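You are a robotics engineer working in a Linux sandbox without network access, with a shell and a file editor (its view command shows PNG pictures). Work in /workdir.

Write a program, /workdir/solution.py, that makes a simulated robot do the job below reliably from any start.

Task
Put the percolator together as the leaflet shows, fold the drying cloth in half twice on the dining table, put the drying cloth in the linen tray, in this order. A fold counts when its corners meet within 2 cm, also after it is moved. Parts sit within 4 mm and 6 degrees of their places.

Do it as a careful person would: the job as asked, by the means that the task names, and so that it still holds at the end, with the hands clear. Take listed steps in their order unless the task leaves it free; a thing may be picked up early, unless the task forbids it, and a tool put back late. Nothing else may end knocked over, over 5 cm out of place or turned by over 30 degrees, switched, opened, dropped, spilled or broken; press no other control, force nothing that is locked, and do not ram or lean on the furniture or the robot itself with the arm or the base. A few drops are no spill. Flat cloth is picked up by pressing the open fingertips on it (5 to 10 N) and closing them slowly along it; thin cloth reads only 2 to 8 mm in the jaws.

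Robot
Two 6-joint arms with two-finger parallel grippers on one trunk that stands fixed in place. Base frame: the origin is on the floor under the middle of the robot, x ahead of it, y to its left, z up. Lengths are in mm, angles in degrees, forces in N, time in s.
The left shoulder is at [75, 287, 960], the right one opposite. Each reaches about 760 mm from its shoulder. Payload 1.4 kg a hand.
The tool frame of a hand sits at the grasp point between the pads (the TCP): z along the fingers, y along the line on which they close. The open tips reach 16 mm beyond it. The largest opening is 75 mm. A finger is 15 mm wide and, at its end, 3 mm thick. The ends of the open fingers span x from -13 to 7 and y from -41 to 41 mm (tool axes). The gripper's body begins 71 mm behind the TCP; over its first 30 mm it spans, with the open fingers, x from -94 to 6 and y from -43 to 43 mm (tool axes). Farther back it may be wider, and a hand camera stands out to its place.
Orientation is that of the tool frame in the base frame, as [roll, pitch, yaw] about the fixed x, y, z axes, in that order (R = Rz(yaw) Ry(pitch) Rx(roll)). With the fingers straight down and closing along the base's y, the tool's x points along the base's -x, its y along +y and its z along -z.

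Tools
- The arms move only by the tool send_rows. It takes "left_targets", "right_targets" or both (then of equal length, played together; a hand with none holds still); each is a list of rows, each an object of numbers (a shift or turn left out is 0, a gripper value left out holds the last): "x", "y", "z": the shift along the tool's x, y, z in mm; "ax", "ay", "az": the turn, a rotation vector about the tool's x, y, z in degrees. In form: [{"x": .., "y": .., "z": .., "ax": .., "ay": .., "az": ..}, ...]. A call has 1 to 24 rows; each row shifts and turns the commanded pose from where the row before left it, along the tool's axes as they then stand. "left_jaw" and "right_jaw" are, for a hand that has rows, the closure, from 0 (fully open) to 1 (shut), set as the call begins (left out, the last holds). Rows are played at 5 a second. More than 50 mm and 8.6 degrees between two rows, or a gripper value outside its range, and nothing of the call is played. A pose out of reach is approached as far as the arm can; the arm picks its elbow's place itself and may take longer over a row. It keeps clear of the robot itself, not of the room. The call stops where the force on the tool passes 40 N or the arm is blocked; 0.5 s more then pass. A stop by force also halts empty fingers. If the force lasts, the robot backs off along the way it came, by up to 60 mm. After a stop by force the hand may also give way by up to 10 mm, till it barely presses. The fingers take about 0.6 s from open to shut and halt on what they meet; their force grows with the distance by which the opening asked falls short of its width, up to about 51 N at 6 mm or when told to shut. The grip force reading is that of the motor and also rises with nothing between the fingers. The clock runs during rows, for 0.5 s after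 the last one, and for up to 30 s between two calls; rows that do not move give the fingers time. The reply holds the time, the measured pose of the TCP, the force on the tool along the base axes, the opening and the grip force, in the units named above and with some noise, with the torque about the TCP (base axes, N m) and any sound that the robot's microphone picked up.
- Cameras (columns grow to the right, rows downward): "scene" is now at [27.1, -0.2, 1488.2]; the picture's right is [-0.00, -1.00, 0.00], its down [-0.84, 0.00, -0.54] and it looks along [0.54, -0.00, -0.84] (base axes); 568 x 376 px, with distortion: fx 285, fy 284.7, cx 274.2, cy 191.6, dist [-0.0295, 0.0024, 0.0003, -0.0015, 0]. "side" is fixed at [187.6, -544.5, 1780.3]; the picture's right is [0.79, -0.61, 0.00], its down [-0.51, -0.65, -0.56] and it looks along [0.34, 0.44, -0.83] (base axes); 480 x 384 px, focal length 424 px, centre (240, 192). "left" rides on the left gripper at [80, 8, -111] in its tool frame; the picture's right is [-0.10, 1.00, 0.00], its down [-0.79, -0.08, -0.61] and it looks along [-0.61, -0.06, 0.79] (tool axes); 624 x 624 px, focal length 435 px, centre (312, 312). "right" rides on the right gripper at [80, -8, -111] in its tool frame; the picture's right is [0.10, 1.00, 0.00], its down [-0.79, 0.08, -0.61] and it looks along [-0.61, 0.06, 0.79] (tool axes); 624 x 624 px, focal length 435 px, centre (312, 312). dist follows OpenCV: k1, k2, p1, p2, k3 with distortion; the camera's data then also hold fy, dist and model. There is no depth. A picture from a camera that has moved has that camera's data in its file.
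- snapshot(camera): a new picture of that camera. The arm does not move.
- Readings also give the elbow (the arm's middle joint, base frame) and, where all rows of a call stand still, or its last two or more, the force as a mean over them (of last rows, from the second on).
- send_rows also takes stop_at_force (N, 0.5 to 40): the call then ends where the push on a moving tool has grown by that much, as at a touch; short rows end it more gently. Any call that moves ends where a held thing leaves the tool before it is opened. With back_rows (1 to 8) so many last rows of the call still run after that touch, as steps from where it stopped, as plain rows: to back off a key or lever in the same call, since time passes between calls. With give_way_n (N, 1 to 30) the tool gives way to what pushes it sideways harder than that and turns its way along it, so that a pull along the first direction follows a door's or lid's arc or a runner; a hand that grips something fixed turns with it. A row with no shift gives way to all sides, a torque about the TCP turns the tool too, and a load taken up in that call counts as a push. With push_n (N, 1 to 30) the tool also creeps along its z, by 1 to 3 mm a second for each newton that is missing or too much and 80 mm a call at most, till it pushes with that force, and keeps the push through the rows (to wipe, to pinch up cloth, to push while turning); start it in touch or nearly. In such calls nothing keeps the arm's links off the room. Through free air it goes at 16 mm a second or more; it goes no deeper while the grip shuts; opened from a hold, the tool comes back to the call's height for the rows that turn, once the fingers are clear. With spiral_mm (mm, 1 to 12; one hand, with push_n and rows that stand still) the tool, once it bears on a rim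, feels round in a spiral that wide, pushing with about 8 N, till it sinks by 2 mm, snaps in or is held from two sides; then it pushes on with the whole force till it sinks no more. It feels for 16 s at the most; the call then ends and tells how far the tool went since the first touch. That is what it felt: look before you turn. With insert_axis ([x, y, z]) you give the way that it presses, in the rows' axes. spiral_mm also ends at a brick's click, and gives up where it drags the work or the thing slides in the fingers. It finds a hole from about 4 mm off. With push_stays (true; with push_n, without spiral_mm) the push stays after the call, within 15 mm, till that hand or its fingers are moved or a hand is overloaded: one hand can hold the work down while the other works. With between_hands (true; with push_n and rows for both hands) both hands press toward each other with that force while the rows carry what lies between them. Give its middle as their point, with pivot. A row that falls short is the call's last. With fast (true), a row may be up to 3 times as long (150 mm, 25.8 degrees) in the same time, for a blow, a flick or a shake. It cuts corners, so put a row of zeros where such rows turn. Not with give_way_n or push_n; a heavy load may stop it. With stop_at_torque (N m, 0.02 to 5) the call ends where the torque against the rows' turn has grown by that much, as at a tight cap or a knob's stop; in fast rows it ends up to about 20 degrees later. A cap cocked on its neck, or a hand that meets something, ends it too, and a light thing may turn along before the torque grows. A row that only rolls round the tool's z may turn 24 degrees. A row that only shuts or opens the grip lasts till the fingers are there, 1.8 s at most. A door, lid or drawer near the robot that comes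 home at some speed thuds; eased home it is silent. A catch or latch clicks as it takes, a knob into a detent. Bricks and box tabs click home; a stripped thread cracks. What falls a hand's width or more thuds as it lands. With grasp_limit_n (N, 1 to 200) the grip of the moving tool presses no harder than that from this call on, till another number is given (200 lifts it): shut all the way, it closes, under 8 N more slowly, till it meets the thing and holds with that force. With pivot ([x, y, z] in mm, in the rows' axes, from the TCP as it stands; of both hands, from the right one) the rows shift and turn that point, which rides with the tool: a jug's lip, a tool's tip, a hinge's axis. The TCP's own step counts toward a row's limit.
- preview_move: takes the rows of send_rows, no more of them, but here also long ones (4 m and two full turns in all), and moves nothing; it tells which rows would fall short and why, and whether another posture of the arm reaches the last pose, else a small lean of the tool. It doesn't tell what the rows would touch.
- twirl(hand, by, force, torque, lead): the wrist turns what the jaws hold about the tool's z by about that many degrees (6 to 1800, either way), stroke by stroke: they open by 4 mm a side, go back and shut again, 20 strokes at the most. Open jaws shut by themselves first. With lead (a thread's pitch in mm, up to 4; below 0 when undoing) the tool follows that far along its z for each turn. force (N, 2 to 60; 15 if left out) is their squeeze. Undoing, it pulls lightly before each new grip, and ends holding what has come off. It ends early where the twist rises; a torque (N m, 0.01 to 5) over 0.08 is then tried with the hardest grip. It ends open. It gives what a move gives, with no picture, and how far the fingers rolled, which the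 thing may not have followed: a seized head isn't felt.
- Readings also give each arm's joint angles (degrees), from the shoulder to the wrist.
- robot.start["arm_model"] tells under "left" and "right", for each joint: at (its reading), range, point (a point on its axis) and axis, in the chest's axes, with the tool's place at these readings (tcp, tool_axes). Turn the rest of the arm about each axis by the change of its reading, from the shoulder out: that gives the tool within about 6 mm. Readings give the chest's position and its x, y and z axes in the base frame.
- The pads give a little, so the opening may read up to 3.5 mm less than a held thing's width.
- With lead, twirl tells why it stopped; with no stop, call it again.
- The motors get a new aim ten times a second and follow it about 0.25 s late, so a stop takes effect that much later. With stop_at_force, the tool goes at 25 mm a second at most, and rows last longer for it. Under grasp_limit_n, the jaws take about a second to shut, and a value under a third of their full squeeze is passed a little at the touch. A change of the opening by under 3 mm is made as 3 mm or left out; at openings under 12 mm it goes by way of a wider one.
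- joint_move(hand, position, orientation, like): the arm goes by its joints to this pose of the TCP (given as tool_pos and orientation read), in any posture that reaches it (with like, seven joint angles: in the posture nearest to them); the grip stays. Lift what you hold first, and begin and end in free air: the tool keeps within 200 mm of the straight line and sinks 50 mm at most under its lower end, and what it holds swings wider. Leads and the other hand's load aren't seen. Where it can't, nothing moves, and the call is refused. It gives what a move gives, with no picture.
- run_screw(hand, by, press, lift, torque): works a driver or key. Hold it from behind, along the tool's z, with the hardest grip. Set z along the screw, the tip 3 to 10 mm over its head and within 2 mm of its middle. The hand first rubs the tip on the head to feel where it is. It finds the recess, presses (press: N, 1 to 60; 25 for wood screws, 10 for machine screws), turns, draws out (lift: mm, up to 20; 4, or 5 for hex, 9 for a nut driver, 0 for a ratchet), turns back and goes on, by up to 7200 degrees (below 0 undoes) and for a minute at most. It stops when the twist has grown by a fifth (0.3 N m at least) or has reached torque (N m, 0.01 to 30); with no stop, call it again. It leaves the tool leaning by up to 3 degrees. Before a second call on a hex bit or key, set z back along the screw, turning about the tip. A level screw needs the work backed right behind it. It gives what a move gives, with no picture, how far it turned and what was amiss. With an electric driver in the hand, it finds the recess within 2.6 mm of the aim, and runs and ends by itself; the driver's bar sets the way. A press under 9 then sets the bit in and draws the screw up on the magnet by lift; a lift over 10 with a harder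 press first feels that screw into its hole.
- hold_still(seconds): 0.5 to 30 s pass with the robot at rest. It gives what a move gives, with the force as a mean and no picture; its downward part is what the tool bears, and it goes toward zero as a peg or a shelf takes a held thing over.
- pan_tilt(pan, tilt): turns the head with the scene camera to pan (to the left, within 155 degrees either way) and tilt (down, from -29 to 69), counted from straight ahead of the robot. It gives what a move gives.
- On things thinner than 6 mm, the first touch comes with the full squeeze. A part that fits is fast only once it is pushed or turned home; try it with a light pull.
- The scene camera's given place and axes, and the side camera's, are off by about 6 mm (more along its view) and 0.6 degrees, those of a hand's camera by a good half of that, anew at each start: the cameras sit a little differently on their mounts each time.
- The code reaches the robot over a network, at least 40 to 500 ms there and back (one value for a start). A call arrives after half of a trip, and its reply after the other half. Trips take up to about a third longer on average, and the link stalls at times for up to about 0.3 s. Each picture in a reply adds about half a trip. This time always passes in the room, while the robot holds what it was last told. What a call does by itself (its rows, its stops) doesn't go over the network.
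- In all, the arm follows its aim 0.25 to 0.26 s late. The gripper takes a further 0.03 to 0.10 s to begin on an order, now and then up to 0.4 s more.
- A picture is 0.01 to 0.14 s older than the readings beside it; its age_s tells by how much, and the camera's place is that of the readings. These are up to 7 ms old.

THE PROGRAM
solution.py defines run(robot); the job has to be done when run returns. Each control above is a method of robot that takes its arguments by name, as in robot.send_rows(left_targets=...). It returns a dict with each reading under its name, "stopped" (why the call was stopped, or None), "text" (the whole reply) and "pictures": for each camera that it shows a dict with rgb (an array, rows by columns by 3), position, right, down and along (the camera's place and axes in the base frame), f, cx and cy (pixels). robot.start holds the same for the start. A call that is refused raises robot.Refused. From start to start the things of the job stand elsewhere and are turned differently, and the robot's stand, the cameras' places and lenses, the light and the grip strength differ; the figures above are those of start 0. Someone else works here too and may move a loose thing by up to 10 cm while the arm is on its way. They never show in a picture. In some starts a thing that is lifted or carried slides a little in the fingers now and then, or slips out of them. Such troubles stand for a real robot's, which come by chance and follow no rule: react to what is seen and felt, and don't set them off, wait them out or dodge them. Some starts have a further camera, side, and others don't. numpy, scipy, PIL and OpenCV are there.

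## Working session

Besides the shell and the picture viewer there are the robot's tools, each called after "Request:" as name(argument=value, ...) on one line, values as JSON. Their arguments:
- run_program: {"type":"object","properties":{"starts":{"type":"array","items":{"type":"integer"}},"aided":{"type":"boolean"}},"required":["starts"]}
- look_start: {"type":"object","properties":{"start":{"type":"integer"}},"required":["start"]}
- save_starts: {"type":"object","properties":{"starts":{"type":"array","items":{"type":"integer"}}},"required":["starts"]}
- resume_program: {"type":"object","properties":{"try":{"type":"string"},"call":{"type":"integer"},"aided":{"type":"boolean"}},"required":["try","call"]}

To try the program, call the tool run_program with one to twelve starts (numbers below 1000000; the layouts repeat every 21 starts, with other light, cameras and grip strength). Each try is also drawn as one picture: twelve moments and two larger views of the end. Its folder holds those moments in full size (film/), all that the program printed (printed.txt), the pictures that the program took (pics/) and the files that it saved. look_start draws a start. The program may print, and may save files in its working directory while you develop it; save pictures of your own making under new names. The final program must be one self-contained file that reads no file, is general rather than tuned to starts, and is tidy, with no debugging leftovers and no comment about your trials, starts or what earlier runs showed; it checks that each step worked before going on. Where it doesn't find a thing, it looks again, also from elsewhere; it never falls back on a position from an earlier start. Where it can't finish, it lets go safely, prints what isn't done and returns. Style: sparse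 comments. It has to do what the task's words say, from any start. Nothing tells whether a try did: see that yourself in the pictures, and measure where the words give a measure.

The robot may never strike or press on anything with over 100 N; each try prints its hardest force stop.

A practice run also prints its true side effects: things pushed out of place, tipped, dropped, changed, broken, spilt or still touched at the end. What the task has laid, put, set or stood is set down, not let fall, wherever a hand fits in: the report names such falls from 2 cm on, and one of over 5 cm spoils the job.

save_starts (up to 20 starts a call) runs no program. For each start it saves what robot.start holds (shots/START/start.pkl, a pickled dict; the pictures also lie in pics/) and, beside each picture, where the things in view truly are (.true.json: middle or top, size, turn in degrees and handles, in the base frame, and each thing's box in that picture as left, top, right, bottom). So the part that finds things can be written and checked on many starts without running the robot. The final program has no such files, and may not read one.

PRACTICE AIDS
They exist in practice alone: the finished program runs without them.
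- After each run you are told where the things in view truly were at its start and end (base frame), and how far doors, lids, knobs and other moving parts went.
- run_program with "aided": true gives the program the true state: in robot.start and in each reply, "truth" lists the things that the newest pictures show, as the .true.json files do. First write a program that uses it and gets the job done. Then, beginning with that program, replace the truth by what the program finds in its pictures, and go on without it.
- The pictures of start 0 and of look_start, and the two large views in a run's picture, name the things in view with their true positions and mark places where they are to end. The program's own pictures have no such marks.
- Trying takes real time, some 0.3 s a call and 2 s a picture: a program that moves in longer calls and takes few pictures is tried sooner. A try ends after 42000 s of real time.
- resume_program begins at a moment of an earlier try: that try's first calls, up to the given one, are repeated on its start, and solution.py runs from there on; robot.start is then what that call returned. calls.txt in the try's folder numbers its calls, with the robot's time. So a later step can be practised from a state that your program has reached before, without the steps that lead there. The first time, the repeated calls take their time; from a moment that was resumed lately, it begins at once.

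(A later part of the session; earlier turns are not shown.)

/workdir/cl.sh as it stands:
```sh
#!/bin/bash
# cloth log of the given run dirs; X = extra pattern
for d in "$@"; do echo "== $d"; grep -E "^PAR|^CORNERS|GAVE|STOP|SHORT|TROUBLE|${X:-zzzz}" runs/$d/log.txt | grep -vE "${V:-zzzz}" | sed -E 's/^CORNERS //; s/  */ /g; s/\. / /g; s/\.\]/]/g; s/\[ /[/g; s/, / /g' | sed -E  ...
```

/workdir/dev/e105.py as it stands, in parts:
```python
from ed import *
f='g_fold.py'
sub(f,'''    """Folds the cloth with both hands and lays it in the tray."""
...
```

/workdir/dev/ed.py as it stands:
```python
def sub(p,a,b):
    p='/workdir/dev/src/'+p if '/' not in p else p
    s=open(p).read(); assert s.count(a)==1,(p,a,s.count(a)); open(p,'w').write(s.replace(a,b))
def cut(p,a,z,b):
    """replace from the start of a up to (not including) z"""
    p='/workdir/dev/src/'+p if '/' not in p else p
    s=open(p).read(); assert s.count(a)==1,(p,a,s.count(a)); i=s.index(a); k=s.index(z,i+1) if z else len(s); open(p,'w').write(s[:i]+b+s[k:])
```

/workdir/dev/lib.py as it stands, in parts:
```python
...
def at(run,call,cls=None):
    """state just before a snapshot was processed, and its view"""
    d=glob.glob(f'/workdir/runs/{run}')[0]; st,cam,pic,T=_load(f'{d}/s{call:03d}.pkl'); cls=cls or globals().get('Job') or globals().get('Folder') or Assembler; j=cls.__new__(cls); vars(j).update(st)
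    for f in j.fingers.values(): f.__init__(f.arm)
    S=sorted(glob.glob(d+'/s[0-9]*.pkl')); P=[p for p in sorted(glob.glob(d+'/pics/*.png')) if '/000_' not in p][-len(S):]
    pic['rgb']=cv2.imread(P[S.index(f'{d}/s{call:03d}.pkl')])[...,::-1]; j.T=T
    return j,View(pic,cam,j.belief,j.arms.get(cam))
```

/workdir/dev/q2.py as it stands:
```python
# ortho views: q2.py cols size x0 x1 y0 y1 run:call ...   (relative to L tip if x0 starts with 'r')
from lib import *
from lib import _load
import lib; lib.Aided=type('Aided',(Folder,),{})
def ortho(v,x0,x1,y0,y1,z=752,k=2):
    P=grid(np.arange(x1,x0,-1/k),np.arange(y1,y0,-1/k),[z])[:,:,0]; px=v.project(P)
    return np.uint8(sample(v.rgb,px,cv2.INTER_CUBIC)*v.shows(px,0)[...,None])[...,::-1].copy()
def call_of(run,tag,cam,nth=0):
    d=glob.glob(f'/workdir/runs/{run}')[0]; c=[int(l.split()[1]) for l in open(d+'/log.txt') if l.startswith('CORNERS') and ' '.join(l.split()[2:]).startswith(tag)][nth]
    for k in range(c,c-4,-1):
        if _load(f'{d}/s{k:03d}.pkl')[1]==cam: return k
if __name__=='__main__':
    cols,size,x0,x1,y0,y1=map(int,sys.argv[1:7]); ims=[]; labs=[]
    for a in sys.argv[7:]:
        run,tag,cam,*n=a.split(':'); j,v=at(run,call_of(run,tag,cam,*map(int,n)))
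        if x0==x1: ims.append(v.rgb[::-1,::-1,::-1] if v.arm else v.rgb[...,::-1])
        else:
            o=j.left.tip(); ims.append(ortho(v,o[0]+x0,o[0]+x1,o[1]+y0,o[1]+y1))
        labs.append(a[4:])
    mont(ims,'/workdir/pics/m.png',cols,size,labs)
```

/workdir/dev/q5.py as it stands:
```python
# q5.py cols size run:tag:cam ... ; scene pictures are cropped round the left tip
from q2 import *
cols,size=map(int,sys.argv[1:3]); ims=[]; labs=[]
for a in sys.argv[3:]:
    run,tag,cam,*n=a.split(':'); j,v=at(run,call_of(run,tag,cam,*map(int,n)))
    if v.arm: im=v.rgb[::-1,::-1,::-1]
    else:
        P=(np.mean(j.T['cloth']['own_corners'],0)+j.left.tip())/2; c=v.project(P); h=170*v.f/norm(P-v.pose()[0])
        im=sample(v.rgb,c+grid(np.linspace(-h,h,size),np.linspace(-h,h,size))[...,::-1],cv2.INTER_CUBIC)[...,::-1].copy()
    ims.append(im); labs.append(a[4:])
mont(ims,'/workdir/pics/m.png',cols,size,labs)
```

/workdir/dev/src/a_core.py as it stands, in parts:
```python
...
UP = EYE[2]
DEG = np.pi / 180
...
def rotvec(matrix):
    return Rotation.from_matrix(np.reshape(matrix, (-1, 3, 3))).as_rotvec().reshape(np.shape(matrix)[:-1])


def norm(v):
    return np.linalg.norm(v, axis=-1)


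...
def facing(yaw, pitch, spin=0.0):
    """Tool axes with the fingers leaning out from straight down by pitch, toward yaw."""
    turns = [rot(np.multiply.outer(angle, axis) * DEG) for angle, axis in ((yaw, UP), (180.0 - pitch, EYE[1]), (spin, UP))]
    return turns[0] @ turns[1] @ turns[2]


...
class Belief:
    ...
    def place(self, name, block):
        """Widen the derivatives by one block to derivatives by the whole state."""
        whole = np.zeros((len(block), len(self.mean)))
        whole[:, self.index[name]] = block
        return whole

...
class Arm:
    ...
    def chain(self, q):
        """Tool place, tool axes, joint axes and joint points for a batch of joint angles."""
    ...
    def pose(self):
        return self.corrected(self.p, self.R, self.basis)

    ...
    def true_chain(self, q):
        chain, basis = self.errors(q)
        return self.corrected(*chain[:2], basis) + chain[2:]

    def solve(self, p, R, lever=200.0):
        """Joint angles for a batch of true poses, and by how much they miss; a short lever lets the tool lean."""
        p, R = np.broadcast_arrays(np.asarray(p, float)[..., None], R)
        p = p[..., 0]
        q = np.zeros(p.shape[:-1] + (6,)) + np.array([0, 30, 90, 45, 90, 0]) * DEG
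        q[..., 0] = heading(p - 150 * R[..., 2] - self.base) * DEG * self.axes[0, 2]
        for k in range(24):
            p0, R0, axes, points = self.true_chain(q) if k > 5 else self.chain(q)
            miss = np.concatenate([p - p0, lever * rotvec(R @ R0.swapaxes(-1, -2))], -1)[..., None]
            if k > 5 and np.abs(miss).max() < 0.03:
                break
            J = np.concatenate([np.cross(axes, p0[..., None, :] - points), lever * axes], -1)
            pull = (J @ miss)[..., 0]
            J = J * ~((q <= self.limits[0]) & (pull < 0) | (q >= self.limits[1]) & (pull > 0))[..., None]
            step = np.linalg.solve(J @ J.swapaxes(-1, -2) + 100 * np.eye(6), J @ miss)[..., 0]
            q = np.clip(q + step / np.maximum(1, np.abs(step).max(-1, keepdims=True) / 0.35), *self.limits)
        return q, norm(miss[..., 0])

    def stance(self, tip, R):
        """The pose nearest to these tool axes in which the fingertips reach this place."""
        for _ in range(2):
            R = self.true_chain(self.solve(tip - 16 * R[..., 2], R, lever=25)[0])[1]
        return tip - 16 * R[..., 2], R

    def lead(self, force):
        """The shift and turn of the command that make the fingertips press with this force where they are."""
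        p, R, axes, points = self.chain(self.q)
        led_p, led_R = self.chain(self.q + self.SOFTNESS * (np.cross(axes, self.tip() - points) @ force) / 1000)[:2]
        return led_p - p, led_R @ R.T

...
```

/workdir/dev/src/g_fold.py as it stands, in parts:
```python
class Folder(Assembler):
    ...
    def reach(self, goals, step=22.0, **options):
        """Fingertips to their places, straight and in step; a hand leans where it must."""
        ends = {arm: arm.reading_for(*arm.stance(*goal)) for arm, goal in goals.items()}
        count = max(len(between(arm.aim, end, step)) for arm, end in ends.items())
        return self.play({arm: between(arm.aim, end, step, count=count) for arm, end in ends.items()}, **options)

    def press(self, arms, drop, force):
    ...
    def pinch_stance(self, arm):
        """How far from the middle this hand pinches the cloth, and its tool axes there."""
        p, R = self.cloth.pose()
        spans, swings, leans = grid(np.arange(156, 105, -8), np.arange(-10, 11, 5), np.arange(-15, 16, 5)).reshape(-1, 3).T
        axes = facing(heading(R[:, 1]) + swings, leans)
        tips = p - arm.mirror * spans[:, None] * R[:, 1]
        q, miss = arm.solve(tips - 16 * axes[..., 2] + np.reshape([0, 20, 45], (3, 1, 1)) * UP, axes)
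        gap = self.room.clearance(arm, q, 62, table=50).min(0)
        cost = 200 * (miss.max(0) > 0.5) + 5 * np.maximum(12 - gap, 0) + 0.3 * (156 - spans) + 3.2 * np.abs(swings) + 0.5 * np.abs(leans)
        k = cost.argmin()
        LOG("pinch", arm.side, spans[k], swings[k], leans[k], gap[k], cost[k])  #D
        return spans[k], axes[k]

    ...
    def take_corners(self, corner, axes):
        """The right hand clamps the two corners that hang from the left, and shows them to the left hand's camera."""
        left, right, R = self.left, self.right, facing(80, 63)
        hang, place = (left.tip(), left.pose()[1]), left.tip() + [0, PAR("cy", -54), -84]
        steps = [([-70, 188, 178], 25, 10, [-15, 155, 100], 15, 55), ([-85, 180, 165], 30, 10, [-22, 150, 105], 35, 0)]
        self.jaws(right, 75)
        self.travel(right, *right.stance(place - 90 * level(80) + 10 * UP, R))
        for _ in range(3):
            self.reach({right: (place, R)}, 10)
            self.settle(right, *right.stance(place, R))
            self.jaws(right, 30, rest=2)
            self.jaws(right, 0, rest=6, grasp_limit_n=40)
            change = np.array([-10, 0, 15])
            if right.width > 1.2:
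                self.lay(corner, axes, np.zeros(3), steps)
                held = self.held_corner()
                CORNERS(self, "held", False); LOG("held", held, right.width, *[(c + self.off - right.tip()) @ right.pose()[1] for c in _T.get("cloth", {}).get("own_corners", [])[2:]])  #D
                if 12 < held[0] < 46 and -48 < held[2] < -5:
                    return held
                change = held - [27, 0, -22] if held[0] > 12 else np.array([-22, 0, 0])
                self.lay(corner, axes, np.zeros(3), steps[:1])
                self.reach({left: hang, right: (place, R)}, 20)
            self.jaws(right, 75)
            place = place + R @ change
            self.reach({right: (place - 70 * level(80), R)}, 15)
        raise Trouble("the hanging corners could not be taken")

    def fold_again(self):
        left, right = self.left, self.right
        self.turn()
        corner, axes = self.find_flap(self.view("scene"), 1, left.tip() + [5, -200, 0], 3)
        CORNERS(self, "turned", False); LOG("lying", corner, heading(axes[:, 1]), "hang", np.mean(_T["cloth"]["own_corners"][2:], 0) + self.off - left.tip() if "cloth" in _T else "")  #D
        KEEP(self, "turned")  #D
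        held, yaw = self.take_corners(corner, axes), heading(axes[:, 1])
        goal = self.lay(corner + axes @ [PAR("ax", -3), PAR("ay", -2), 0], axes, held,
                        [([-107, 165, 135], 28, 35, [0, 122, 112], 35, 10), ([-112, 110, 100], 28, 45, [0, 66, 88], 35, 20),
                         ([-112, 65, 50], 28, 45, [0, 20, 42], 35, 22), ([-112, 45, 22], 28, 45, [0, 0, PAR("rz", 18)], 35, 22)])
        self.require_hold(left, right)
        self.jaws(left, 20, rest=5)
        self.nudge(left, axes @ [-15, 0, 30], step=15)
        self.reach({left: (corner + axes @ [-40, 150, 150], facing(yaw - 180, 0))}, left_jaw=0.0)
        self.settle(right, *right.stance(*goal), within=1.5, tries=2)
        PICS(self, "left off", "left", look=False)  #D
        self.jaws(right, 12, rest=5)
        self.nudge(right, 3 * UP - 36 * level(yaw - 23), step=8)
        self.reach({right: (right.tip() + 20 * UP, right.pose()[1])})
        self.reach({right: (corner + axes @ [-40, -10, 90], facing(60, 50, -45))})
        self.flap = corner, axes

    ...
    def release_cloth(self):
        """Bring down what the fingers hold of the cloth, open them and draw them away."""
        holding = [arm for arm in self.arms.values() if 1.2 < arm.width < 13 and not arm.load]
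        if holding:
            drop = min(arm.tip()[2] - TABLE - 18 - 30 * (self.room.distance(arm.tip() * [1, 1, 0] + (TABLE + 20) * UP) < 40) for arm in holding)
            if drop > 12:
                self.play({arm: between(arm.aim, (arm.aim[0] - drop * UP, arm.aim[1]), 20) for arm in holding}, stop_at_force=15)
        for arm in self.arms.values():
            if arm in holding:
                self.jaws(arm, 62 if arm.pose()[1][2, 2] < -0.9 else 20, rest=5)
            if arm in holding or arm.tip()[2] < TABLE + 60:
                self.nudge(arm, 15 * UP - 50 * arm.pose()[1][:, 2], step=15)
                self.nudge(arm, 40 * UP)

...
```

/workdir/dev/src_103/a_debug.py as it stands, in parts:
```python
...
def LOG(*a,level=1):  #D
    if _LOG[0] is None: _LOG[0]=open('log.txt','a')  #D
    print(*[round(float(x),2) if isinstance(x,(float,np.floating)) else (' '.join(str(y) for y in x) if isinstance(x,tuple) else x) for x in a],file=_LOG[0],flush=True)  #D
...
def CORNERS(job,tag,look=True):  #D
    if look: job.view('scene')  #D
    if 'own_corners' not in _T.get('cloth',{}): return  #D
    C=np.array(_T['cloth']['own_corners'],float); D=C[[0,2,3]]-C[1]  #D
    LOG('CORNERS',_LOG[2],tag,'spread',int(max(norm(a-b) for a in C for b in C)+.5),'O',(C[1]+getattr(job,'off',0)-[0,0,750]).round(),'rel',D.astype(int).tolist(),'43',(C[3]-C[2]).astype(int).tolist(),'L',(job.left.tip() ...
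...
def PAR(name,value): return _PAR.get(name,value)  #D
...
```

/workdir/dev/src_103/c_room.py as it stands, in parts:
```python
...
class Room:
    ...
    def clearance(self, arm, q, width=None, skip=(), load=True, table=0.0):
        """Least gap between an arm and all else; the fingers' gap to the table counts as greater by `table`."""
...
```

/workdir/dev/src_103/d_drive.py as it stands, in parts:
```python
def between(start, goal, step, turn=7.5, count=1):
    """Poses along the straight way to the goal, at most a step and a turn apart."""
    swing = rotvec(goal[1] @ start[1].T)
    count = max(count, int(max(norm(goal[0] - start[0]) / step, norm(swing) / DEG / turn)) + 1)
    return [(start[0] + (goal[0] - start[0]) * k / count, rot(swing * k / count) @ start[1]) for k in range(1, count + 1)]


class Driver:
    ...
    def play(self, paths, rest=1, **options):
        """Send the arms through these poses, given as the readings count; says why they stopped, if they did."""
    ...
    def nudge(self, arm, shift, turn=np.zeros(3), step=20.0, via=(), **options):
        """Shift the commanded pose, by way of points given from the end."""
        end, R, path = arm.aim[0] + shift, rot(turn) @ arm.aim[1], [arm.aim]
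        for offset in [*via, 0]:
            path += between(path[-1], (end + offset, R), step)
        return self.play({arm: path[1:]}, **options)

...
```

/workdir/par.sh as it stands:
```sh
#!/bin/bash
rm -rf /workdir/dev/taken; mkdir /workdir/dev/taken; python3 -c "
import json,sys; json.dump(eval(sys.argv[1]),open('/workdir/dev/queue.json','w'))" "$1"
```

```bash
cd /workdir/dev && cat > e106.py <<'EOF'
from ed import *
f='a_core.py'
sub(f,'''    def solve(self, p, R, lever=200.0):''','''    def solve(self, p, R, lever=200.0, chain=None):''')
sub(f,"self.true_chain(q) if k > 5 else self.chain(q)","(chain or self.true_chain)(q) if k > 5 else self.chain(q)")
cut(f,"    def stance(self, tip, R):","    def lead(self, force):",'''    def stance(self, tip, R, chain=None):
        """The pose nearest to these tool axes in which the fingertips reach this place."""
        for _ in range(2):
            R = (chain or self.true_chain)(self.solve(tip - 16 * R[..., 2], R, 25, chain)[0])[1]
        return tip - 16 * R[..., 2], R

''')
f='g_fold.py'
sub(f,'''        count = max(len(between(arm.aim, end, step)) for arm, end in ends.items())
        return self.play({arm: between(arm.aim, end, step, count=count) for arm, end in ends.items()}, **options)
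''','''        count, paths = max(len(between(arm.aim, end, step)) for arm, end in ends.items()), {}
        for arm, end in ends.items():
            p, R = map(np.array, zip(*between(arm.aim, end, step, count=count)))
            poses = [arm.aim, *zip(*arm.stance(p + 16 * R[..., 2], R, arm.chain))]
            paths[arm] = [pose for a, b in zip(poses, poses[1:]) for pose in between(a, b, 45, 8.3)]
        return self.play(paths, **options)
''')
sub(f,"self.nudge(arm, 15 * UP - 50 * arm.pose()[1][:, 2], step=15)","self.nudge(arm, 20 * UP - 35 * arm.pose()[1][:, 2], step=15)")
sub(f,'''                    return held
''','''                    return held - 0.75 * np.clip(held - [24, 0, -19], -6, 6) * [1, 0, 0]
''')
sub(f,"            if right.width > 1.2:\n","            if 1.2 < right.width < 3.2:\n")
sub(f,'PAR("ax", -3)','PAR("ax", -6)')
sub(f,'''        self.reach({right: (right.tip() + 20 * UP, right.pose()[1])})
''','''        LOG("gap", self.room.clearance(right, right.q, table=50), corner - self.parts["pot"].at())  #D
        self.reach({right: (right.tip() + 20 * UP, right.pose()[1])})
        LOG("gap", self.room.clearance(right, right.q, table=50))  #D
''')
sub(f,'''        k = cost.argmin()
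        LOG("pinch"''','''        if arm.side == "left" and PAR("lean", 0): cost += 9 * np.abs(leans - PAR("lean", 0))  #D
        k = cost.argmin()
        LOG("pinch"''')
EOF
python3 e106.py && python3 build.py && cat > q22.py <<'EOF'
from lib import *
j,v=at('105_start118',91); a=j.left
tip=a.tip()+[60,-20,170]
R=facing(np.array([80.,20,-50,-100]),np.array([-15.,-15,-15,-15]))
t=time.time(); p2,R2=a.stance(tip+0*R[...,2],R,a.chain); print(time.time()-t, norm(rotvec(R2@R.swapaxes(-1,-2)))/DEG, a.solve(p2,R2,chain=a.chain)[0]/DEG, a.limits/DEG)
R=facing(np.array([80.,20,-50,-100]),np.array([10.,10,10,10])); p2,R2=a.stance(tip+0*R[...,2],R,a.chain); print(norm(rotvec(R2@R.swapaxes(-1,-2)))/DEG)
EOF
python3 q22.py; cd ..; ./par.sh "{'*':[{}],'13':[{'fake':1,'lean':-15}]}"
```

```text
2002 lines
0.01549386978149414 [ 0.    8.02 14.56  3.53] [[ 20.09  25.9   84.49  66.93  75.24 100.43]
 [ 23.26  43.73  54.61  84.63  78.78  44.36]
 [ 35.85  45.14  49.86  84.99  94.33 -15.01]
 [ 43.1   42.94  56.97  84.85 103.02 -57.06]] [[-145.  -85.   14.  -85.    6. -114.]
 [ 170.  115.  172.   85.  174.  114.]]
[0.12 0.02 0.01 0.03]
```

Request:
run_program(starts=[90,114,102,103,118,119,121,115], aided=true)

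```text
start 90: the program ran to its end; ended at 522 s after 333 calls; force stops 0; side effects: none; picture: runs/106_start90/film.png
truly, at the start (base frame, mm): coffee pot middle [487.0, -236.0, 807.0], turned 3.0 degrees; pump stem middle [512.0, -406.0, 815.0], turned 93.0 degrees; copper spring middle [496.0, -329.0, 760.0], turned 169.0 degrees; coffee filter cup middle [375.0, -390.0, 770.0], turned 106.0 degrees; spreader plate middle [342.0, -212.0, 757.0], turned 168.0 degrees; coffee pot lid middle [645.0, -381.0, 773.0], turned 155.0 degrees; amber knob middle [322.0, -305.0, 765.0], turned 36.0 degrees; drying cloth middle [475.0, 41.0, 751.0], its own corners [[326.0, -164.0, 751.0], [608.0, -166.0, 751.0], [617.0, 237.0, 751.0], [335.0, 239.0, 751.0]], 100% lying open; dining table top [571.0, 30.0, 750.0], turned -90.0 degrees; linen tray top [556.0, 380.0, 757.0], turned -96.0 degrees
truly, at the end (base frame, mm): coffee pot middle [487.0, -236.0, 807.0], turned 3.0 degrees; pump stem middle [489.0, -236.0, 819.0], turned 115.0 degrees; copper spring middle [490.0, -236.0, 815.0], turned 178.0 degrees; coffee filter cup middle [489.0, -236.0, 845.0], turned 131.0 degrees; spreader plate middle [490.0, -236.0, 872.0], turned 128.0 degrees; coffee pot lid middle [488.0, -235.0, 881.0], turned 172.0 degrees; amber knob middle [489.0, -235.0, 910.0], turned 55.0 degrees; drying cloth middle [560.0, 403.0, 762.0], its own corners [[670.0, 452.0, 758.0], [656.0, 459.0, 760.0], [658.0, 458.0, 761.0], [646.0, 467.0, 762.0]], 27% lying open; dining table top [571.0, 30.0, 750.0], turned -90.0 degrees; linen tray top [556.0, 380.0, 757.0], turned -96.0 degrees
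Done.

start 114: the program ran to its end; ended at 582 s after 355 calls; force stops 0; side effects: none; picture: runs/106_start114/film.png
truly, at the start (base frame, mm): coffee pot middle [454.0, -232.0, 807.0], turned 1.0 degrees; pump stem middle [410.0, -376.0, 815.0], turned -79.0 degrees; copper spring middle [705.0, -376.0, 760.0], turned 97.0 degrees; coffee filter cup middle [659.0, -264.0, 770.0], turned -146.0 degrees; spreader plate middle [306.0, -292.0, 757.0], turned -115.0 degrees; coffee pot lid middle [537.0, -380.0, 773.0], turned -87.0 degrees; amber knob middle [322.0, -377.0, 765.0], turned -147.0 degrees; drying cloth middle [451.0, 44.0, 751.0], its own corners [[290.0, -150.0, 751.0], [570.0, -171.0, 751.0], [605.0, 230.0, 751.0], [325.0, 251.0, 751.0]], 100% lying open; dining table top [521.0, 30.0, 750.0], turned -90.0 degrees; linen tray top [528.0, 390.0, 757.0], turned -79.0 degrees
truly, at the end (base frame, mm): coffee pot middle [454.0, -232.0, 807.0], turned 1.0 degrees; pump stem middle [455.0, -232.0, 819.0], turned -56.0 degrees; copper spring middle [455.0, -232.0, 815.0], turned 37.0 degrees; coffee filter cup middle [455.0, -232.0, 845.0], turned -150.0 degrees; spreader plate middle [455.0, -232.0, 872.0], turned -98.0 degrees; coffee pot lid middle [456.0, -233.0, 881.0], turned -67.0 degrees; amber knob middle [457.0, -233.0, 910.0], turned -120.0 degrees; drying cloth middle [522.0, 408.0, 762.0], its own corners [[604.0, 488.0, 758.0], [596.0, 489.0, 760.0], [598.0, 488.0, 761.0], [599.0, 490.0, 763.0]], 27% lying open; dining table top [521.0, 30.0, 750.0], turned -90.0 degrees; linen tray top [527.0, 390.0, 757.0], turned -79.0 degrees; linen tray middle [527.0, 390.0, 765.0], turned -79.0 degrees
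Done.

start 102: the program ran to its end; ended at 452 s after 317 calls; force stops 0; side effects: none; picture: runs/106_start102/film.png
truly, at the start (base frame, mm): coffee pot middle [437.0, -325.0, 807.0], turned 0.0 degrees; pump stem middle [499.0, -453.0, 815.0], turned -41.0 degrees; copper spring middle [386.0, -228.0, 760.0], turned 151.0 degrees; coffee filter cup middle [295.0, -472.0, 770.0], turned 66.0 degrees; spreader plate middle [260.0, -292.0, 757.0], turned 141.0 degrees; coffee pot lid middle [645.0, -385.0, 773.0], turned 121.0 degrees; amber knob middle [284.0, -394.0, 765.0], turned 105.0 degrees; drying cloth middle [454.0, -6.0, 751.0], its own corners [[299.0, -206.0, 751.0], [580.0, -217.0, 751.0], [602.0, 185.0, 751.0], [320.0, 196.0, 751.0]], 100% lying open; dining table top [521.0, -20.0, 750.0], turned -90.0 degrees; linen tray top [509.0, 374.0, 757.0], turned -81.0 degrees
truly, at the end (base frame, mm): coffee pot middle [437.0, -325.0, 807.0], turned 0.0 degrees; pump stem middle [439.0, -325.0, 819.0], turned -26.0 degrees; copper spring middle [439.0, -325.0, 815.0], turned 140.0 degrees; coffee filter cup middle [439.0, -325.0, 845.0], turned 98.0 degrees; spreader plate middle [440.0, -325.0, 872.0], turned 85.0 degrees; coffee pot lid middle [439.0, -325.0, 881.0], turned 115.0 degrees; amber knob middle [439.0, -324.0, 910.0], turned 143.0 degrees; drying cloth middle [499.0, 388.0, 762.0], its own corners [[591.0, 455.0, 758.0], [583.0, 458.0, 760.0], [585.0, 460.0, 761.0], [588.0, 464.0, 763.0]], 28% lying open; dining table top [521.0, -20.0, 750.0], turned -90.0 degrees; linen tray top [509.0, 374.0, 757.0], turned -81.0 degrees; linen tray middle [509.0, 374.0, 765.0], turned -81.0 degrees
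Done.

start 103: the program ran to its end; ended at 610 s after 377 calls; force stops 0; side effects: none; picture: runs/106_start103/film.png
truly, at the start (base frame, mm): coffee pot middle [526.0, -344.0, 807.0], turned 17.0 degrees; pump stem middle [431.0, -492.0, 815.0], turned 76.0 degrees; copper spring middle [631.0, -187.0, 760.0], turned 167.0 degrees; coffee filter cup middle [322.0, -528.0, 770.0], turned -69.0 degrees; spreader plate middle [339.0, -305.0, 757.0], turned -98.0 degrees; coffee pot lid middle [626.0, -494.0, 773.0], turned -91.0 degrees; amber knob middle [329.0, -422.0, 765.0], turned -71.0 degrees; drying cloth middle [458.0, -64.0, 751.0], its own corners [[320.0, -275.0, 751.0], [601.0, -264.0, 751.0], [590.0, 139.0, 751.0], [309.0, 127.0, 751.0]], 100% lying open; dining table top [571.0, -70.0, 750.0], turned -90.0 degrees; linen tray top [527.0, 277.0, 757.0], turned -95.0 degrees; linen tray middle [527.0, 277.0, 765.0], turned -95.0 degrees
truly, at the end (base frame, mm): coffee pot middle [526.0, -344.0, 807.0], turned 17.0 degrees; pump stem middle [528.0, -343.0, 819.0], turned 98.0 degrees; copper spring middle [527.0, -343.0, 815.0], turned 154.0 degrees; coffee filter cup middle [528.0, -344.0, 845.0], turned -38.0 degrees; spreader plate middle [528.0, -344.0, 872.0], turned -102.0 degrees; coffee pot lid middle [527.0, -343.0, 881.0], turned -78.0 degrees; amber knob middle [527.0, -343.0, 910.0], turned -50.0 degrees; drying cloth middle [529.0, 301.0, 762.0], its own corners [[631.0, 357.0, 758.0], [623.0, 361.0, 760.0], [628.0, 359.0, 761.0], [627.0, 361.0, 762.0]], 26% lying open; dining table top [571.0, -70.0, 750.0], turned -90.0 degrees; linen tray top [527.0, 277.0, 757.0], turned -95.0 degrees
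Done.

start 118: the program ran to its end; ended at 310 s after 185 calls; force stops 0; side effects: none; picture: runs/106_start118/film.png
truly, at the start (base frame, mm): coffee pot middle [439.0, -365.0, 807.0], turned 0.0 degrees; pump stem middle [422.0, -497.0, 815.0], turned -149.0 degrees; copper spring middle [591.0, -331.0, 760.0], turned -139.0 degrees; coffee filter cup middle [297.0, -524.0, 770.0], turned -81.0 degrees; spreader plate middle [298.0, -348.0, 757.0], turned -81.0 degrees; coffee pot lid middle [688.0, -450.0, 773.0], turned 131.0 degrees; amber knob middle [305.0, -447.0, 765.0], turned 81.0 degrees; drying cloth middle [438.0, -80.0, 751.0], its own corners [[284.0, -280.0, 751.0], [564.0, -290.0, 751.0], [586.0, 112.0, 751.0], [304.0, 122.0, 751.0]], 100% lying open; dining table top [521.0, -70.0, 750.0], turned -90.0 degrees; linen tray top [467.0, 276.0, 757.0], turned -96.0 degrees; linen tray middle [467.0, 276.0, 765.0], turned -96.0 degrees
truly, at the end (base frame, mm): coffee pot middle [439.0, -365.0, 807.0], turned 0.0 degrees; pump stem middle [422.0, -497.0, 815.0], turned -149.0 degrees; copper spring middle [591.0, -331.0, 760.0], turned -139.0 degrees; coffee filter cup middle [297.0, -524.0, 770.0], turned -81.0 degrees; spreader plate middle [298.0, -348.0, 757.0], turned -81.0 degrees; coffee pot lid middle [688.0, -450.0, 773.0], turned 131.0 degrees; amber knob middle [305.0, -447.0, 765.0], turned 81.0 degrees; drying cloth middle [466.0, 291.0, 762.0], its own corners [[574.0, 334.0, 758.0], [569.0, 338.0, 761.0], [578.0, 325.0, 758.0], [564.0, 339.0, 763.0]], 27% lying open; dining table top [521.0, -70.0, 750.0], turned -90.0 degrees; linen tray top [467.0, 276.0, 757.0], turned -96.0 degrees
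Done.

start 119: the program ran to its end; ended at 560 s after 347 calls; force stops 0; side effects: none; picture: runs/106_start119/film.png
truly, at the start (base frame, mm): coffee pot middle [443.0, -269.0, 807.0], turned -1.0 degrees; pump stem middle [530.0, -390.0, 815.0], turned -69.0 degrees; copper spring middle [561.0, -259.0, 760.0], turned 77.0 degrees; coffee filter cup middle [286.0, -436.0, 770.0], turned -164.0 degrees; spreader plate middle [286.0, -257.0, 757.0], turned 105.0 degrees; coffee pot lid middle [667.0, -417.0, 773.0], turned -93.0 degrees; amber knob middle [390.0, -364.0, 765.0], turned -108.0 degrees; drying cloth middle [412.0, 1.0, 751.0], its own corners [[253.0, -195.0, 751.0], [533.0, -213.0, 751.0], [564.0, 189.0, 751.0], [283.0, 206.0, 751.0]], 100% lying open; dining table top [521.0, -20.0, 750.0], turned -90.0 degrees; linen tray top [466.0, 351.0, 757.0], turned -82.0 degrees
truly, at the end (base frame, mm): coffee pot middle [443.0, -269.0, 807.0], turned -1.0 degrees; pump stem middle [445.0, -270.0, 819.0], turned -54.0 degrees; copper spring middle [444.0, -271.0, 815.0], turned 48.0 degrees; coffee filter cup middle [445.0, -271.0, 845.0], turned -129.0 degrees; spreader plate middle [445.0, -270.0, 872.0], turned 49.0 degrees; coffee pot lid middle [444.0, -270.0, 881.0], turned -78.0 degrees; amber knob middle [444.0, -270.0, 910.0], turned -73.0 degrees; drying cloth middle [455.0, 368.0, 762.0], its own corners [[539.0, 445.0, 758.0], [531.0, 448.0, 761.0], [542.0, 446.0, 761.0], [538.0, 448.0, 763.0]], 27% lying open; dining table top [521.0, -20.0, 750.0], turned -90.0 degrees; linen tray top [466.0, 352.0, 757.0], turned -82.0 degrees; linen tray middle [466.0, 352.0, 765.0], turned -82.0 degrees
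Done.

start 121: the program ran to its end; ended at 575 s after 337 calls; force stops 0; side effects: none; picture: runs/106_start121/film.png
truly, at the start (base frame, mm): coffee pot middle [496.0, -295.0, 807.0], turned 9.0 degrees; pump stem middle [468.0, -444.0, 815.0], turned -78.0 degrees; copper spring middle [665.0, -277.0, 760.0], turned 85.0 degrees; coffee filter cup middle [365.0, -463.0, 770.0], turned -82.0 degrees; spreader plate middle [346.0, -265.0, 757.0], turned -80.0 degrees; coffee pot lid middle [767.0, -355.0, 773.0], turned -67.0 degrees; amber knob middle [342.0, -349.0, 765.0], turned 96.0 degrees; drying cloth middle [505.0, -23.0, 751.0], its own corners [[378.0, -241.0, 751.0], [657.0, -215.0, 751.0], [626.0, 186.0, 751.0], [346.0, 160.0, 751.0]], 100% lying open; dining table top [571.0, -20.0, 750.0], turned -90.0 degrees; linen tray top [510.0, 322.0, 757.0], turned -92.0 degrees
truly, at the end (base frame, mm): coffee pot middle [496.0, -295.0, 807.0], turned 9.0 degrees; pump stem middle [498.0, -295.0, 819.0], turned -58.0 degrees; copper spring middle [498.0, -294.0, 815.0], turned 145.0 degrees; coffee filter cup middle [498.0, -295.0, 845.0], turned -54.0 degrees; spreader plate middle [499.0, -295.0, 872.0], turned -112.0 degrees; coffee pot lid middle [498.0, -295.0, 881.0], turned -63.0 degrees; amber knob middle [498.0, -296.0, 910.0], turned 128.0 degrees; drying cloth middle [511.0, 338.0, 762.0], its own corners [[613.0, 394.0, 758.0], [606.0, 397.0, 760.0], [603.0, 396.0, 761.0], [608.0, 399.0, 763.0]], 27% lying open; dining table top [571.0, -20.0, 750.0], turned -90.0 degrees; linen tray top [510.0, 322.0, 757.0], turned -92.0 degrees
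Done.

start 115: the program ran to its end; ended at 460 s after 331 calls; force stops 0; side effects: none; picture: runs/106_start115/film.png
truly, at the start (base frame, mm): coffee pot middle [439.0, -165.0, 807.0], turned 0.0 degrees; pump stem middle [533.0, -307.0, 815.0], turned -88.0 degrees; copper spring middle [610.0, -173.0, 760.0], turned -75.0 degrees; coffee filter cup middle [391.0, -300.0, 770.0], turned 173.0 degrees; spreader plate middle [302.0, -123.0, 757.0], turned -76.0 degrees; coffee pot lid middle [706.0, -254.0, 773.0], turned 8.0 degrees; amber knob middle [279.0, -277.0, 765.0], turned -35.0 degrees; drying cloth middle [429.0, 120.0, 751.0], its own corners [[288.0, -89.0, 751.0], [569.0, -82.0, 751.0], [564.0, 321.0, 751.0], [283.0, 313.0, 751.0]], 100% lying open; dining table top [521.0, 130.0, 750.0], turned -90.0 degrees; linen tray top [520.0, 511.0, 757.0], turned -93.0 degrees; leaflet middle [693.0, 163.0, 883.0], turned -86.0 degrees
truly, at the end (base frame, mm): coffee pot middle [439.0, -165.0, 807.0], turned 0.0 degrees; pump stem middle [440.0, -165.0, 819.0], turned -67.0 degrees; copper spring middle [441.0, -165.0, 815.0], turned -73.0 degrees; coffee filter cup middle [440.0, -165.0, 845.0], turned -167.0 degrees; spreader plate middle [440.0, -165.0, 872.0], turned -113.0 degrees; coffee pot lid middle [442.0, -165.0, 881.0], turned 23.0 degrees; amber knob middle [442.0, -165.0, 910.0], turned -51.0 degrees; drying cloth middle [515.0, 521.0, 762.0], its own corners [[615.0, 575.0, 758.0], [605.0, 580.0, 760.0], [617.0, 578.0, 759.0], [619.0, 579.0, 761.0]], 27% lying open; dining table top [521.0, 130.0, 750.0], turned -90.0 degrees; linen tray top [520.0, 511.0, 757.0], turned -93.0 degrees; linen tray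 middle [520.0, 511.0, 765.0], turned -93.0 degrees
Done.
```

```bash
cd /workdir && cat > sm.sh <<'EOF'
#!/bin/bash
# one line per run: cloth numbers
for d in "$@"; do echo -n "$(basename $d): "; grep -E "^flanks|^held|^gap|^  at|^  grip|GAVE|TROUBLE|SHORT|STOP|CORNERS [0-9]+ (turned|folded|lifted|RESULT)" $d/log.txt | sed -E 's/CORNERS [0-9]+ //; s/spread //; s/ O \[[^]]*\]//; s/ L \[.*//; s/ 43 .*//; s/, / /g; s/SHORT (left|right).*\(row [0-9]+: /SHORT \1 /; s/\(1 is.*short by//; s/; the commanded.*//; s/stopped in row [0-9]+//; s/(turned) [0-9]+ rel \[(\[[^]]*\]).*/\1 \2/; s/^(held \[[^]]*\] [0-9.]+).*/\1/; s/^  at ([0-9.]+).*/at \1/; s/^(gap [-0-9.]+).*/\1/; s/(lifted [0-9]+).*/\1/; s/([0-9][0-9])\.[0-9]*/\1/g; s/  */ /g; s/\[ /[/g; s/ \]/]/g' | tr '\n' '|' | cut -c1-${W:-600}; echo; done
EOF
chmod +x sm.sh; ./sm.sh runs/106_*; ./cl.sh 106_start90 106_start118 | tail -32
```

```text
106_start102: flanks [120 114 118 116] -0.11|turned [-7 -7 -2]|held [27 0. -21] 2.6|gap 23|gap 27|folded 13 rel [[-5 -11 -2] [2 0 1] [4 -7 3]]|at 34| grip 3.7|lifted 13|RESULT 11 rel [[8 -3 -2] [2 2 1] [5 6 3]]|

106_start103: TROUBLE the pot is not where it was|TROUBLE the cup is not where it was|flanks [120 116 118 116] -4.65|turned [-7 -7 -2]|held [26 0. -25] 2.7|gap 41|gap 43|folded 13 rel [[-6 -11 -2] [-4 -4 1] [-1 -5 2]]|at 41| grip 3.9|lifted 13|RESULT 9 rel [[8 -4 -2] [5 -2 1] [4 0 2]]|

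106_start114: flanks [112 115 118 115] -0.11|TROUBLE the cloth has not risen in one ridge|flanks [121 115 118 116] -0.05|turned [-4 -8 -2]|held [22 0. -15] 2.6|gap 19|gap 22|folded 13 rel [[-4 -10 -2] [-4 3 1] [-4 -5 2]]|at 40| grip 3.8|lifted 14|RESULT 8 rel [[8 -1 -2] [2 -1 1] [3 1 3]]|

106_start115: flanks [121 113 120 112] -0.53|turned [-8 -8 -2]|held [22 0. -17] 2.5|gap 14|gap 16|folded 14 rel [[-7 -11 -2] [-6 -10 0] [-4 -13 2]]|at 40|STOP (left hand): the held thing left the tool| grip 5.0|lifted 14|RESULT 14 rel [[10 -5 -2] [12 -2 -1] [14 -1 1]]|

106_start118: flanks [101 117 123 100] -16|TROUBLE the cloth has not risen in one ridge|flanks [120 118 119 120] -15|turned [-6 -10 -2]|held [25 0. -57] 2.5|held [18 0. -28] 2.5|SHORT right joint 6 at its end 9.0 mm and 0.0 degrees)|gap 9.81|gap 6.47|folded 20 rel [[-6 -8 -2] [-17 -10 -2] [-5 4 2]]|at 37| grip 4.3|lifted 21|RESULT 20 rel [[5 -4 -3] [9 -13 -3] [-5 1 2]]|

106_start119: TROUBLE the cloth is not where it was|flanks [121 115 118 115] -0.13|turned [-8 -6 -2]|held [20 0. -20] 2.6|gap 18|gap 18|folded 12 rel [[-8 -9 -2] [-5 -6 1] [-3 -8 2]]|at 45| grip 3.7|lifted 12|RESULT 11 rel [[8 -3 -3] [11 -2 0] [7 0 2]]|

106_start121: flanks [120 114 117 116] 0.06|turned [-4 -5 -2]|held [31 0. -17] 2.8|gap 27|gap 28|folded 13 rel [[-4 -9 -2] [-2 4 1] [0 -4 3]]|at 39| grip 3.8|lifted 13|RESULT 11 rel [[7 -3 -2] [-3 -1 1] [2 2 3]]|

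106_start90: flanks [120 113 119 132] -0.31|turned [-1 -8 -2]|held [24 0. -21] 2.6|gap 38|gap 37|folded 14 rel [[-6 -13 -2] [-2 -1 0] [1 -1 2]]|at 43|STOP (left hand): the held thing left the tool| grip 3.8|lifted 22|RESULT 29 rel [[14 -7 -2] [2 -1 1] [-10 8 2]]|

282 left off spread 38 O [446 -7 3] rel [[-6 -13 -2] [-6 3 24] [-3 8 29]] 43 [3 5 5]
287 folded spread 14 O [446 -7 3] rel [[-6 -13 -2] [-2 -1 0] [1 -1 2]] 43 [3 0 2]
301 scooped spread 14 O [446 -7 3] rel [[-6 -13 -2] [-2 -1 0] [0 -1 2]] 43 [2 0 2]
STOP stopped in row 2 (left hand): the held thing left the tool; the commanded pose is now the measured one
308 gripped spread 22 O [446 -7 3] rel [[-7 -13 -2] [-2 -1 0] [4 6 2]] 43 [6 7 2]
313 lifted spread 22 O [457 16 3] rel [[-7 -13 -2] [-3 -1 1] [3 6 2]] 43 [6 7 1]
315 to 25 -50 spread 24 O [595 189 2] rel [[-3 -14 -1] [-2 -2 1] [1 9 4]] 43 [3 11 3]
317 to 20 0 spread 22 O [657 228 3] rel [[-1 -16 -2] [-2 -3 1] [0 5 5]] 43 [2 8 4]
319 to -5 38 spread 21 O [674 275 30] rel [[1 -16 3] [0 -1 2] [1 5 0]] 43 [1 6 -2]
321 to -40 54 spread 21 O [679 339 14] rel [[2 -15 6] [1 -2 2] [1 6 2]] 43 [0 8 0]
331 RESULT spread 29 O [659 457 10] rel [[14 -7 -2] [2 -1 1] [-10 8 2]] 43 [-12 9 1]
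== 106_start118
PAR 13 {'fake': 1 'lean': -15}
46 pinched spread 469 O [529 -282 1] rel [[-223 -2 0] [34 390 0] [-178 395 0]] 43 [-212 5 0]
53 spread spread 491 O [547 -296 1] rel [[-273 22 0] [45 396 0] [-232 412 0]] 43 [-277 16 0]
TROUBLE the cloth has not risen in one ridge
82 pinched spread 472 O [531 -298 1] rel [[-240 19 0] [46 394 0] [-190 416 0]] 43 [-236 22 0]
92 strip spread 408 O [475 -248 3] rel [[-6 -10 -2] [-9 398 0] [-10 390 -2]] 43 [-1 -8 -2]
98 turned spread 178 O [453 -154 3] rel [[-6 -10 -2] [-64 126 98] [-49 131 91]] 43 [15 5 -7]
114 held spread 208 O [447 -157 3] rel [[-7 -9 -2] [-12 116 159] [-13 109 169]] 43 [-1 -7 10]
125 held spread 205 O [450 -152 3] rel [[-7 -9 -2] [-6 118 134] [5 140 138]] 43 [11 22 4]
135 left off spread 35 O [463 -162 3] rel [[-6 -9 -2] [-20 0 25] [-9 16 22]] 43 [11 16 -3]
SHORT right hand out of reach approached as far as the arm can: row 5 (row 5: joint 6 at its end (1 is at the shoulder); short by 9.0 mm and 0.0 degre
140 folded spread 20 O [463 -163 3] rel [[-6 -8 -2] [-17 -10 -2] [-5 4 2]] 43 [12 14 4]
154 scooped spread 20 O [463 -162 3] rel [[-6 -9 -2] [-17 -11 -2] [-5 3 3]] 43 [12 14 5]
161 gripped spread 22 O [464 -162 3] rel [[-7 -9 -2] [-18 -11 -2] [-3 5 2]] 43 [15 16 4]
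166 lifted spread 21 O [472 -138 3] rel [[-5 -8 -2] [-17 -12 -2] [-6 5 4]] 43 [11 17 6]
168 to 25 -50 spread 23 O [490 72 2] rel [[-5 -8 -1] [-18 -14 -1] [-7 4 4]] 43 [11 18 5]
170 to 20 0 spread 23 O [538 107 2] rel [[-4 -8 -1] [-17 -15 -1] [-7 3 6]] 43 [10 18 7]
172 to -5 38 spread 21 O [567 152 36] rel [[-1 -6 -10] [-8 -12 -8] [-3 6 2]] 43 [5 18 10]
174 to -40 54 spread 23 O [584 228 11] rel [[1 -7 -3] [-2 -17 -3] [-5 5 2]] 43 [-3 22 5]
184 RESULT spread 20 O [570 336 11] rel [[5 -4 -3] [9 -13 -3] [-5 1 2]] 43 [-14 14 5]
```

```bash
cd /workdir && for r in 106_start90 106_start115 106_start119; do sed -n '/^  at/,/lifted/p' runs/$r/log.txt | grep -v " v[0-9]\|^route" | cut -c1-150 | head -12; done; sed -n '/CORNERS.*to -40/,/RESULT/p' runs/106_start90/log.txt | grep "down"; cd dev; python3 q5.py 4 340 106_start90:scooped:left 106_start90:gripped:left 106_start90:lifted:scene 106_start90:RESULT:left 106_start119:scooped:left 106_start119:gripped:left 106_start119:lifted:scene 106_start119:RESULT:left
```

```text
  at 43.5 [-8.51  2.96  2.85] [-3.1  1.2  3.3] [-62.15  86.85   3.24] [-0.5 -1.7  6.7] 60.38
   t 471.3 l [433.  149.9 780.9] [-3.4 -1.4  1.4] [-0.8  0.2 -0.1] 32.6
   t 472.5 l [434.9 150.4 781.5] [-1.9 -2.9  1.1] [-0.4 -0.9 -0.2] 21.6
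   t 473.7 l [434.7 153.9 782. ] [-2.3 -1.3  0.6] [-0.6 -0.9  0.3] 14.4
STOP stopped in row 2 (left hand): the held thing left the tool; the commanded pose is now the measured one
   t 475.9 l [434.7 156.2 782.1] [0. 0. 0.] [ 0.7 -0.3  0.3] 8.9
   t 477.1 l [436.5 157.4 783. ] [-1.  -1.   0.1] [-1.   0.1 -0.2] 3.8
   t 478.7 l [436.5 157.4 783. ] [-1.  -1.   0.1] [-1.6 -0.6  0.6] 3.8
CORNERS 308 gripped spread 22 O [446.  -7.   3.] rel [[-7, -13, -2], [-2, -1, 0], [4, 6, 2]] 43 [6, 7, 2] L [435. 143.  25.] 3.8 R [403.  95.   8.] 0.
  grip 3.8
   t 481.0 r [389.1  56.9 820.5] [17.1 19.3 33. ] [ 0.8  0.2 -0.8] 0.0
   t 486.7 r [ 360.7 -398.3  927.1] [  8.3   5.2 -13.7] [-2.6  1.5  0.5] 0.0
  at 40.5 [-4.83  2.98  1.86] [-1.6  2.   2.5] [-60.66  92.8    3.77] [-0.6 -2.   6.8] 59.86
   t 413.0 l [413.8 212.4 781.1] [ 0.1 -1.4  1.7] [0.3 0.4 0.1] 34.1
   t 414.1 l [414.1 216.1 781.8] [0.1 0.3 1.3] [-2.3 -0.5  1. ] 23.2
   t 415.1 l [414.1 218.1 781.3] [-0.   0.4 -0.1] [-1.3 -0.1  0.2] 15.5
STOP stopped in row 2 (left hand): the held thing left the tool; the commanded pose is now the measured one
   t 416.5 l [413.5 218.8 782.2] [0. 0. 0.] [ 0.  -0.3  0.4] 8.4
   t 418.0 l [413.3 220.2 781.8] [-1.  -0.8 -1.2] [-0.6  0.2  0. ] 5.0
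   t 419.4 l [413.3 220.3 781.8] [-1.  -0.7 -1.2] [ 0.1 -0.7 -1. ] 5.0
CORNERS 306 gripped spread 13 O [435.  65.   3.] rel [[-7, -11, -2], [-5, -10, 1], [-3, -11, 2]] 43 [2, -1, 1] L [413. 206.  23.] 5.0 R [387. 158.  10
  grip 5.0
   t 421.3 r [373.7 116.3 819.5] [14.3 17.7 37.9] [ 0.2  0.8 -1.3] 0.0
   t 427.3 r [ 372.7 -351.4  961.3] [  2.5   0.8 -14.5] [ 0.  -0.1  0. ] 0.0
  at 45.0 [-7.78  3.14  1.86] [-2.2  2.6  4.1] [-63.02  89.43   0.78] [-0.4 -1.4  7.4] 60.96
   t 512.7 l [413.  109.9 779.7] [-1.7 -1.7  0.1] [-0.3  0.3  0.3] 32.0
   t 514.3 l [413.3 113.  778. ] [-1.6 -0.6 -2.5] [-0.1  0.1 -0.5] 23.8
   t 515.4 l [413.5 114.2 778.6] [-1.6 -1.4 -2.8] [ 0.1 -0.3  0.6] 15.9
   t 516.8 l [413.3 116.6 778. ] [-1.9 -1.  -4.4] [ 0.4 -0.3 -0.4] 8.1
   t 517.9 l [412.3 117.6 778.6] [-3.1 -1.3 -4.3] [-0.3  0.   0.1] 3.7
   t 519.4 l [412.4 117.6 778.6] [-3.  -1.3 -4.3] [-0.3  0.3  0.5] 3.7
CORNERS 323 gripped spread 12 O [435. -41.   3.] rel [[-7, -9, -2], [-5, -7, 0], [-1, -5, 2]] 43 [4, 2, 2] L [411. 104.  21.] 3.7 R [381.  51.   1.] 0
  grip 3.7
   t 521.6 r [356.4  -1.4 790.7] [ 1.7 -2.9 -2.3] [0.6 0.  0.5] 0.0
   t 527.3 r [ 311.4 -417.1  969.7] [ 2.1 -2.2 -2. ] [ 0.4  0.4 -0.7] 0.0
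   t 530.6 r [ 191.3 -522.7 1018.4] [ 1.3 -2.7 -1.6] [ 0.4  0.6 -0.2] 0.0
  down [-37.84  56.32  27.41] [0.3 0.3 2.5] 4.1
  down [-54.37  57.24  16.57] [1.  0.7 1.6] 12.2
  down [-61.41  55.64  13.43] [-1.  -0.9  1.4] 22.1
  down [-67.15  55.03  12.99] [-0.8 -0.3  0. ] 34.3
  down [-71.23  56.53  12.24] [3.2 2.3 0.6] 46.3
  down [-75.57  55.6   11.89] [1.  0.3 0.8] 58.3
```

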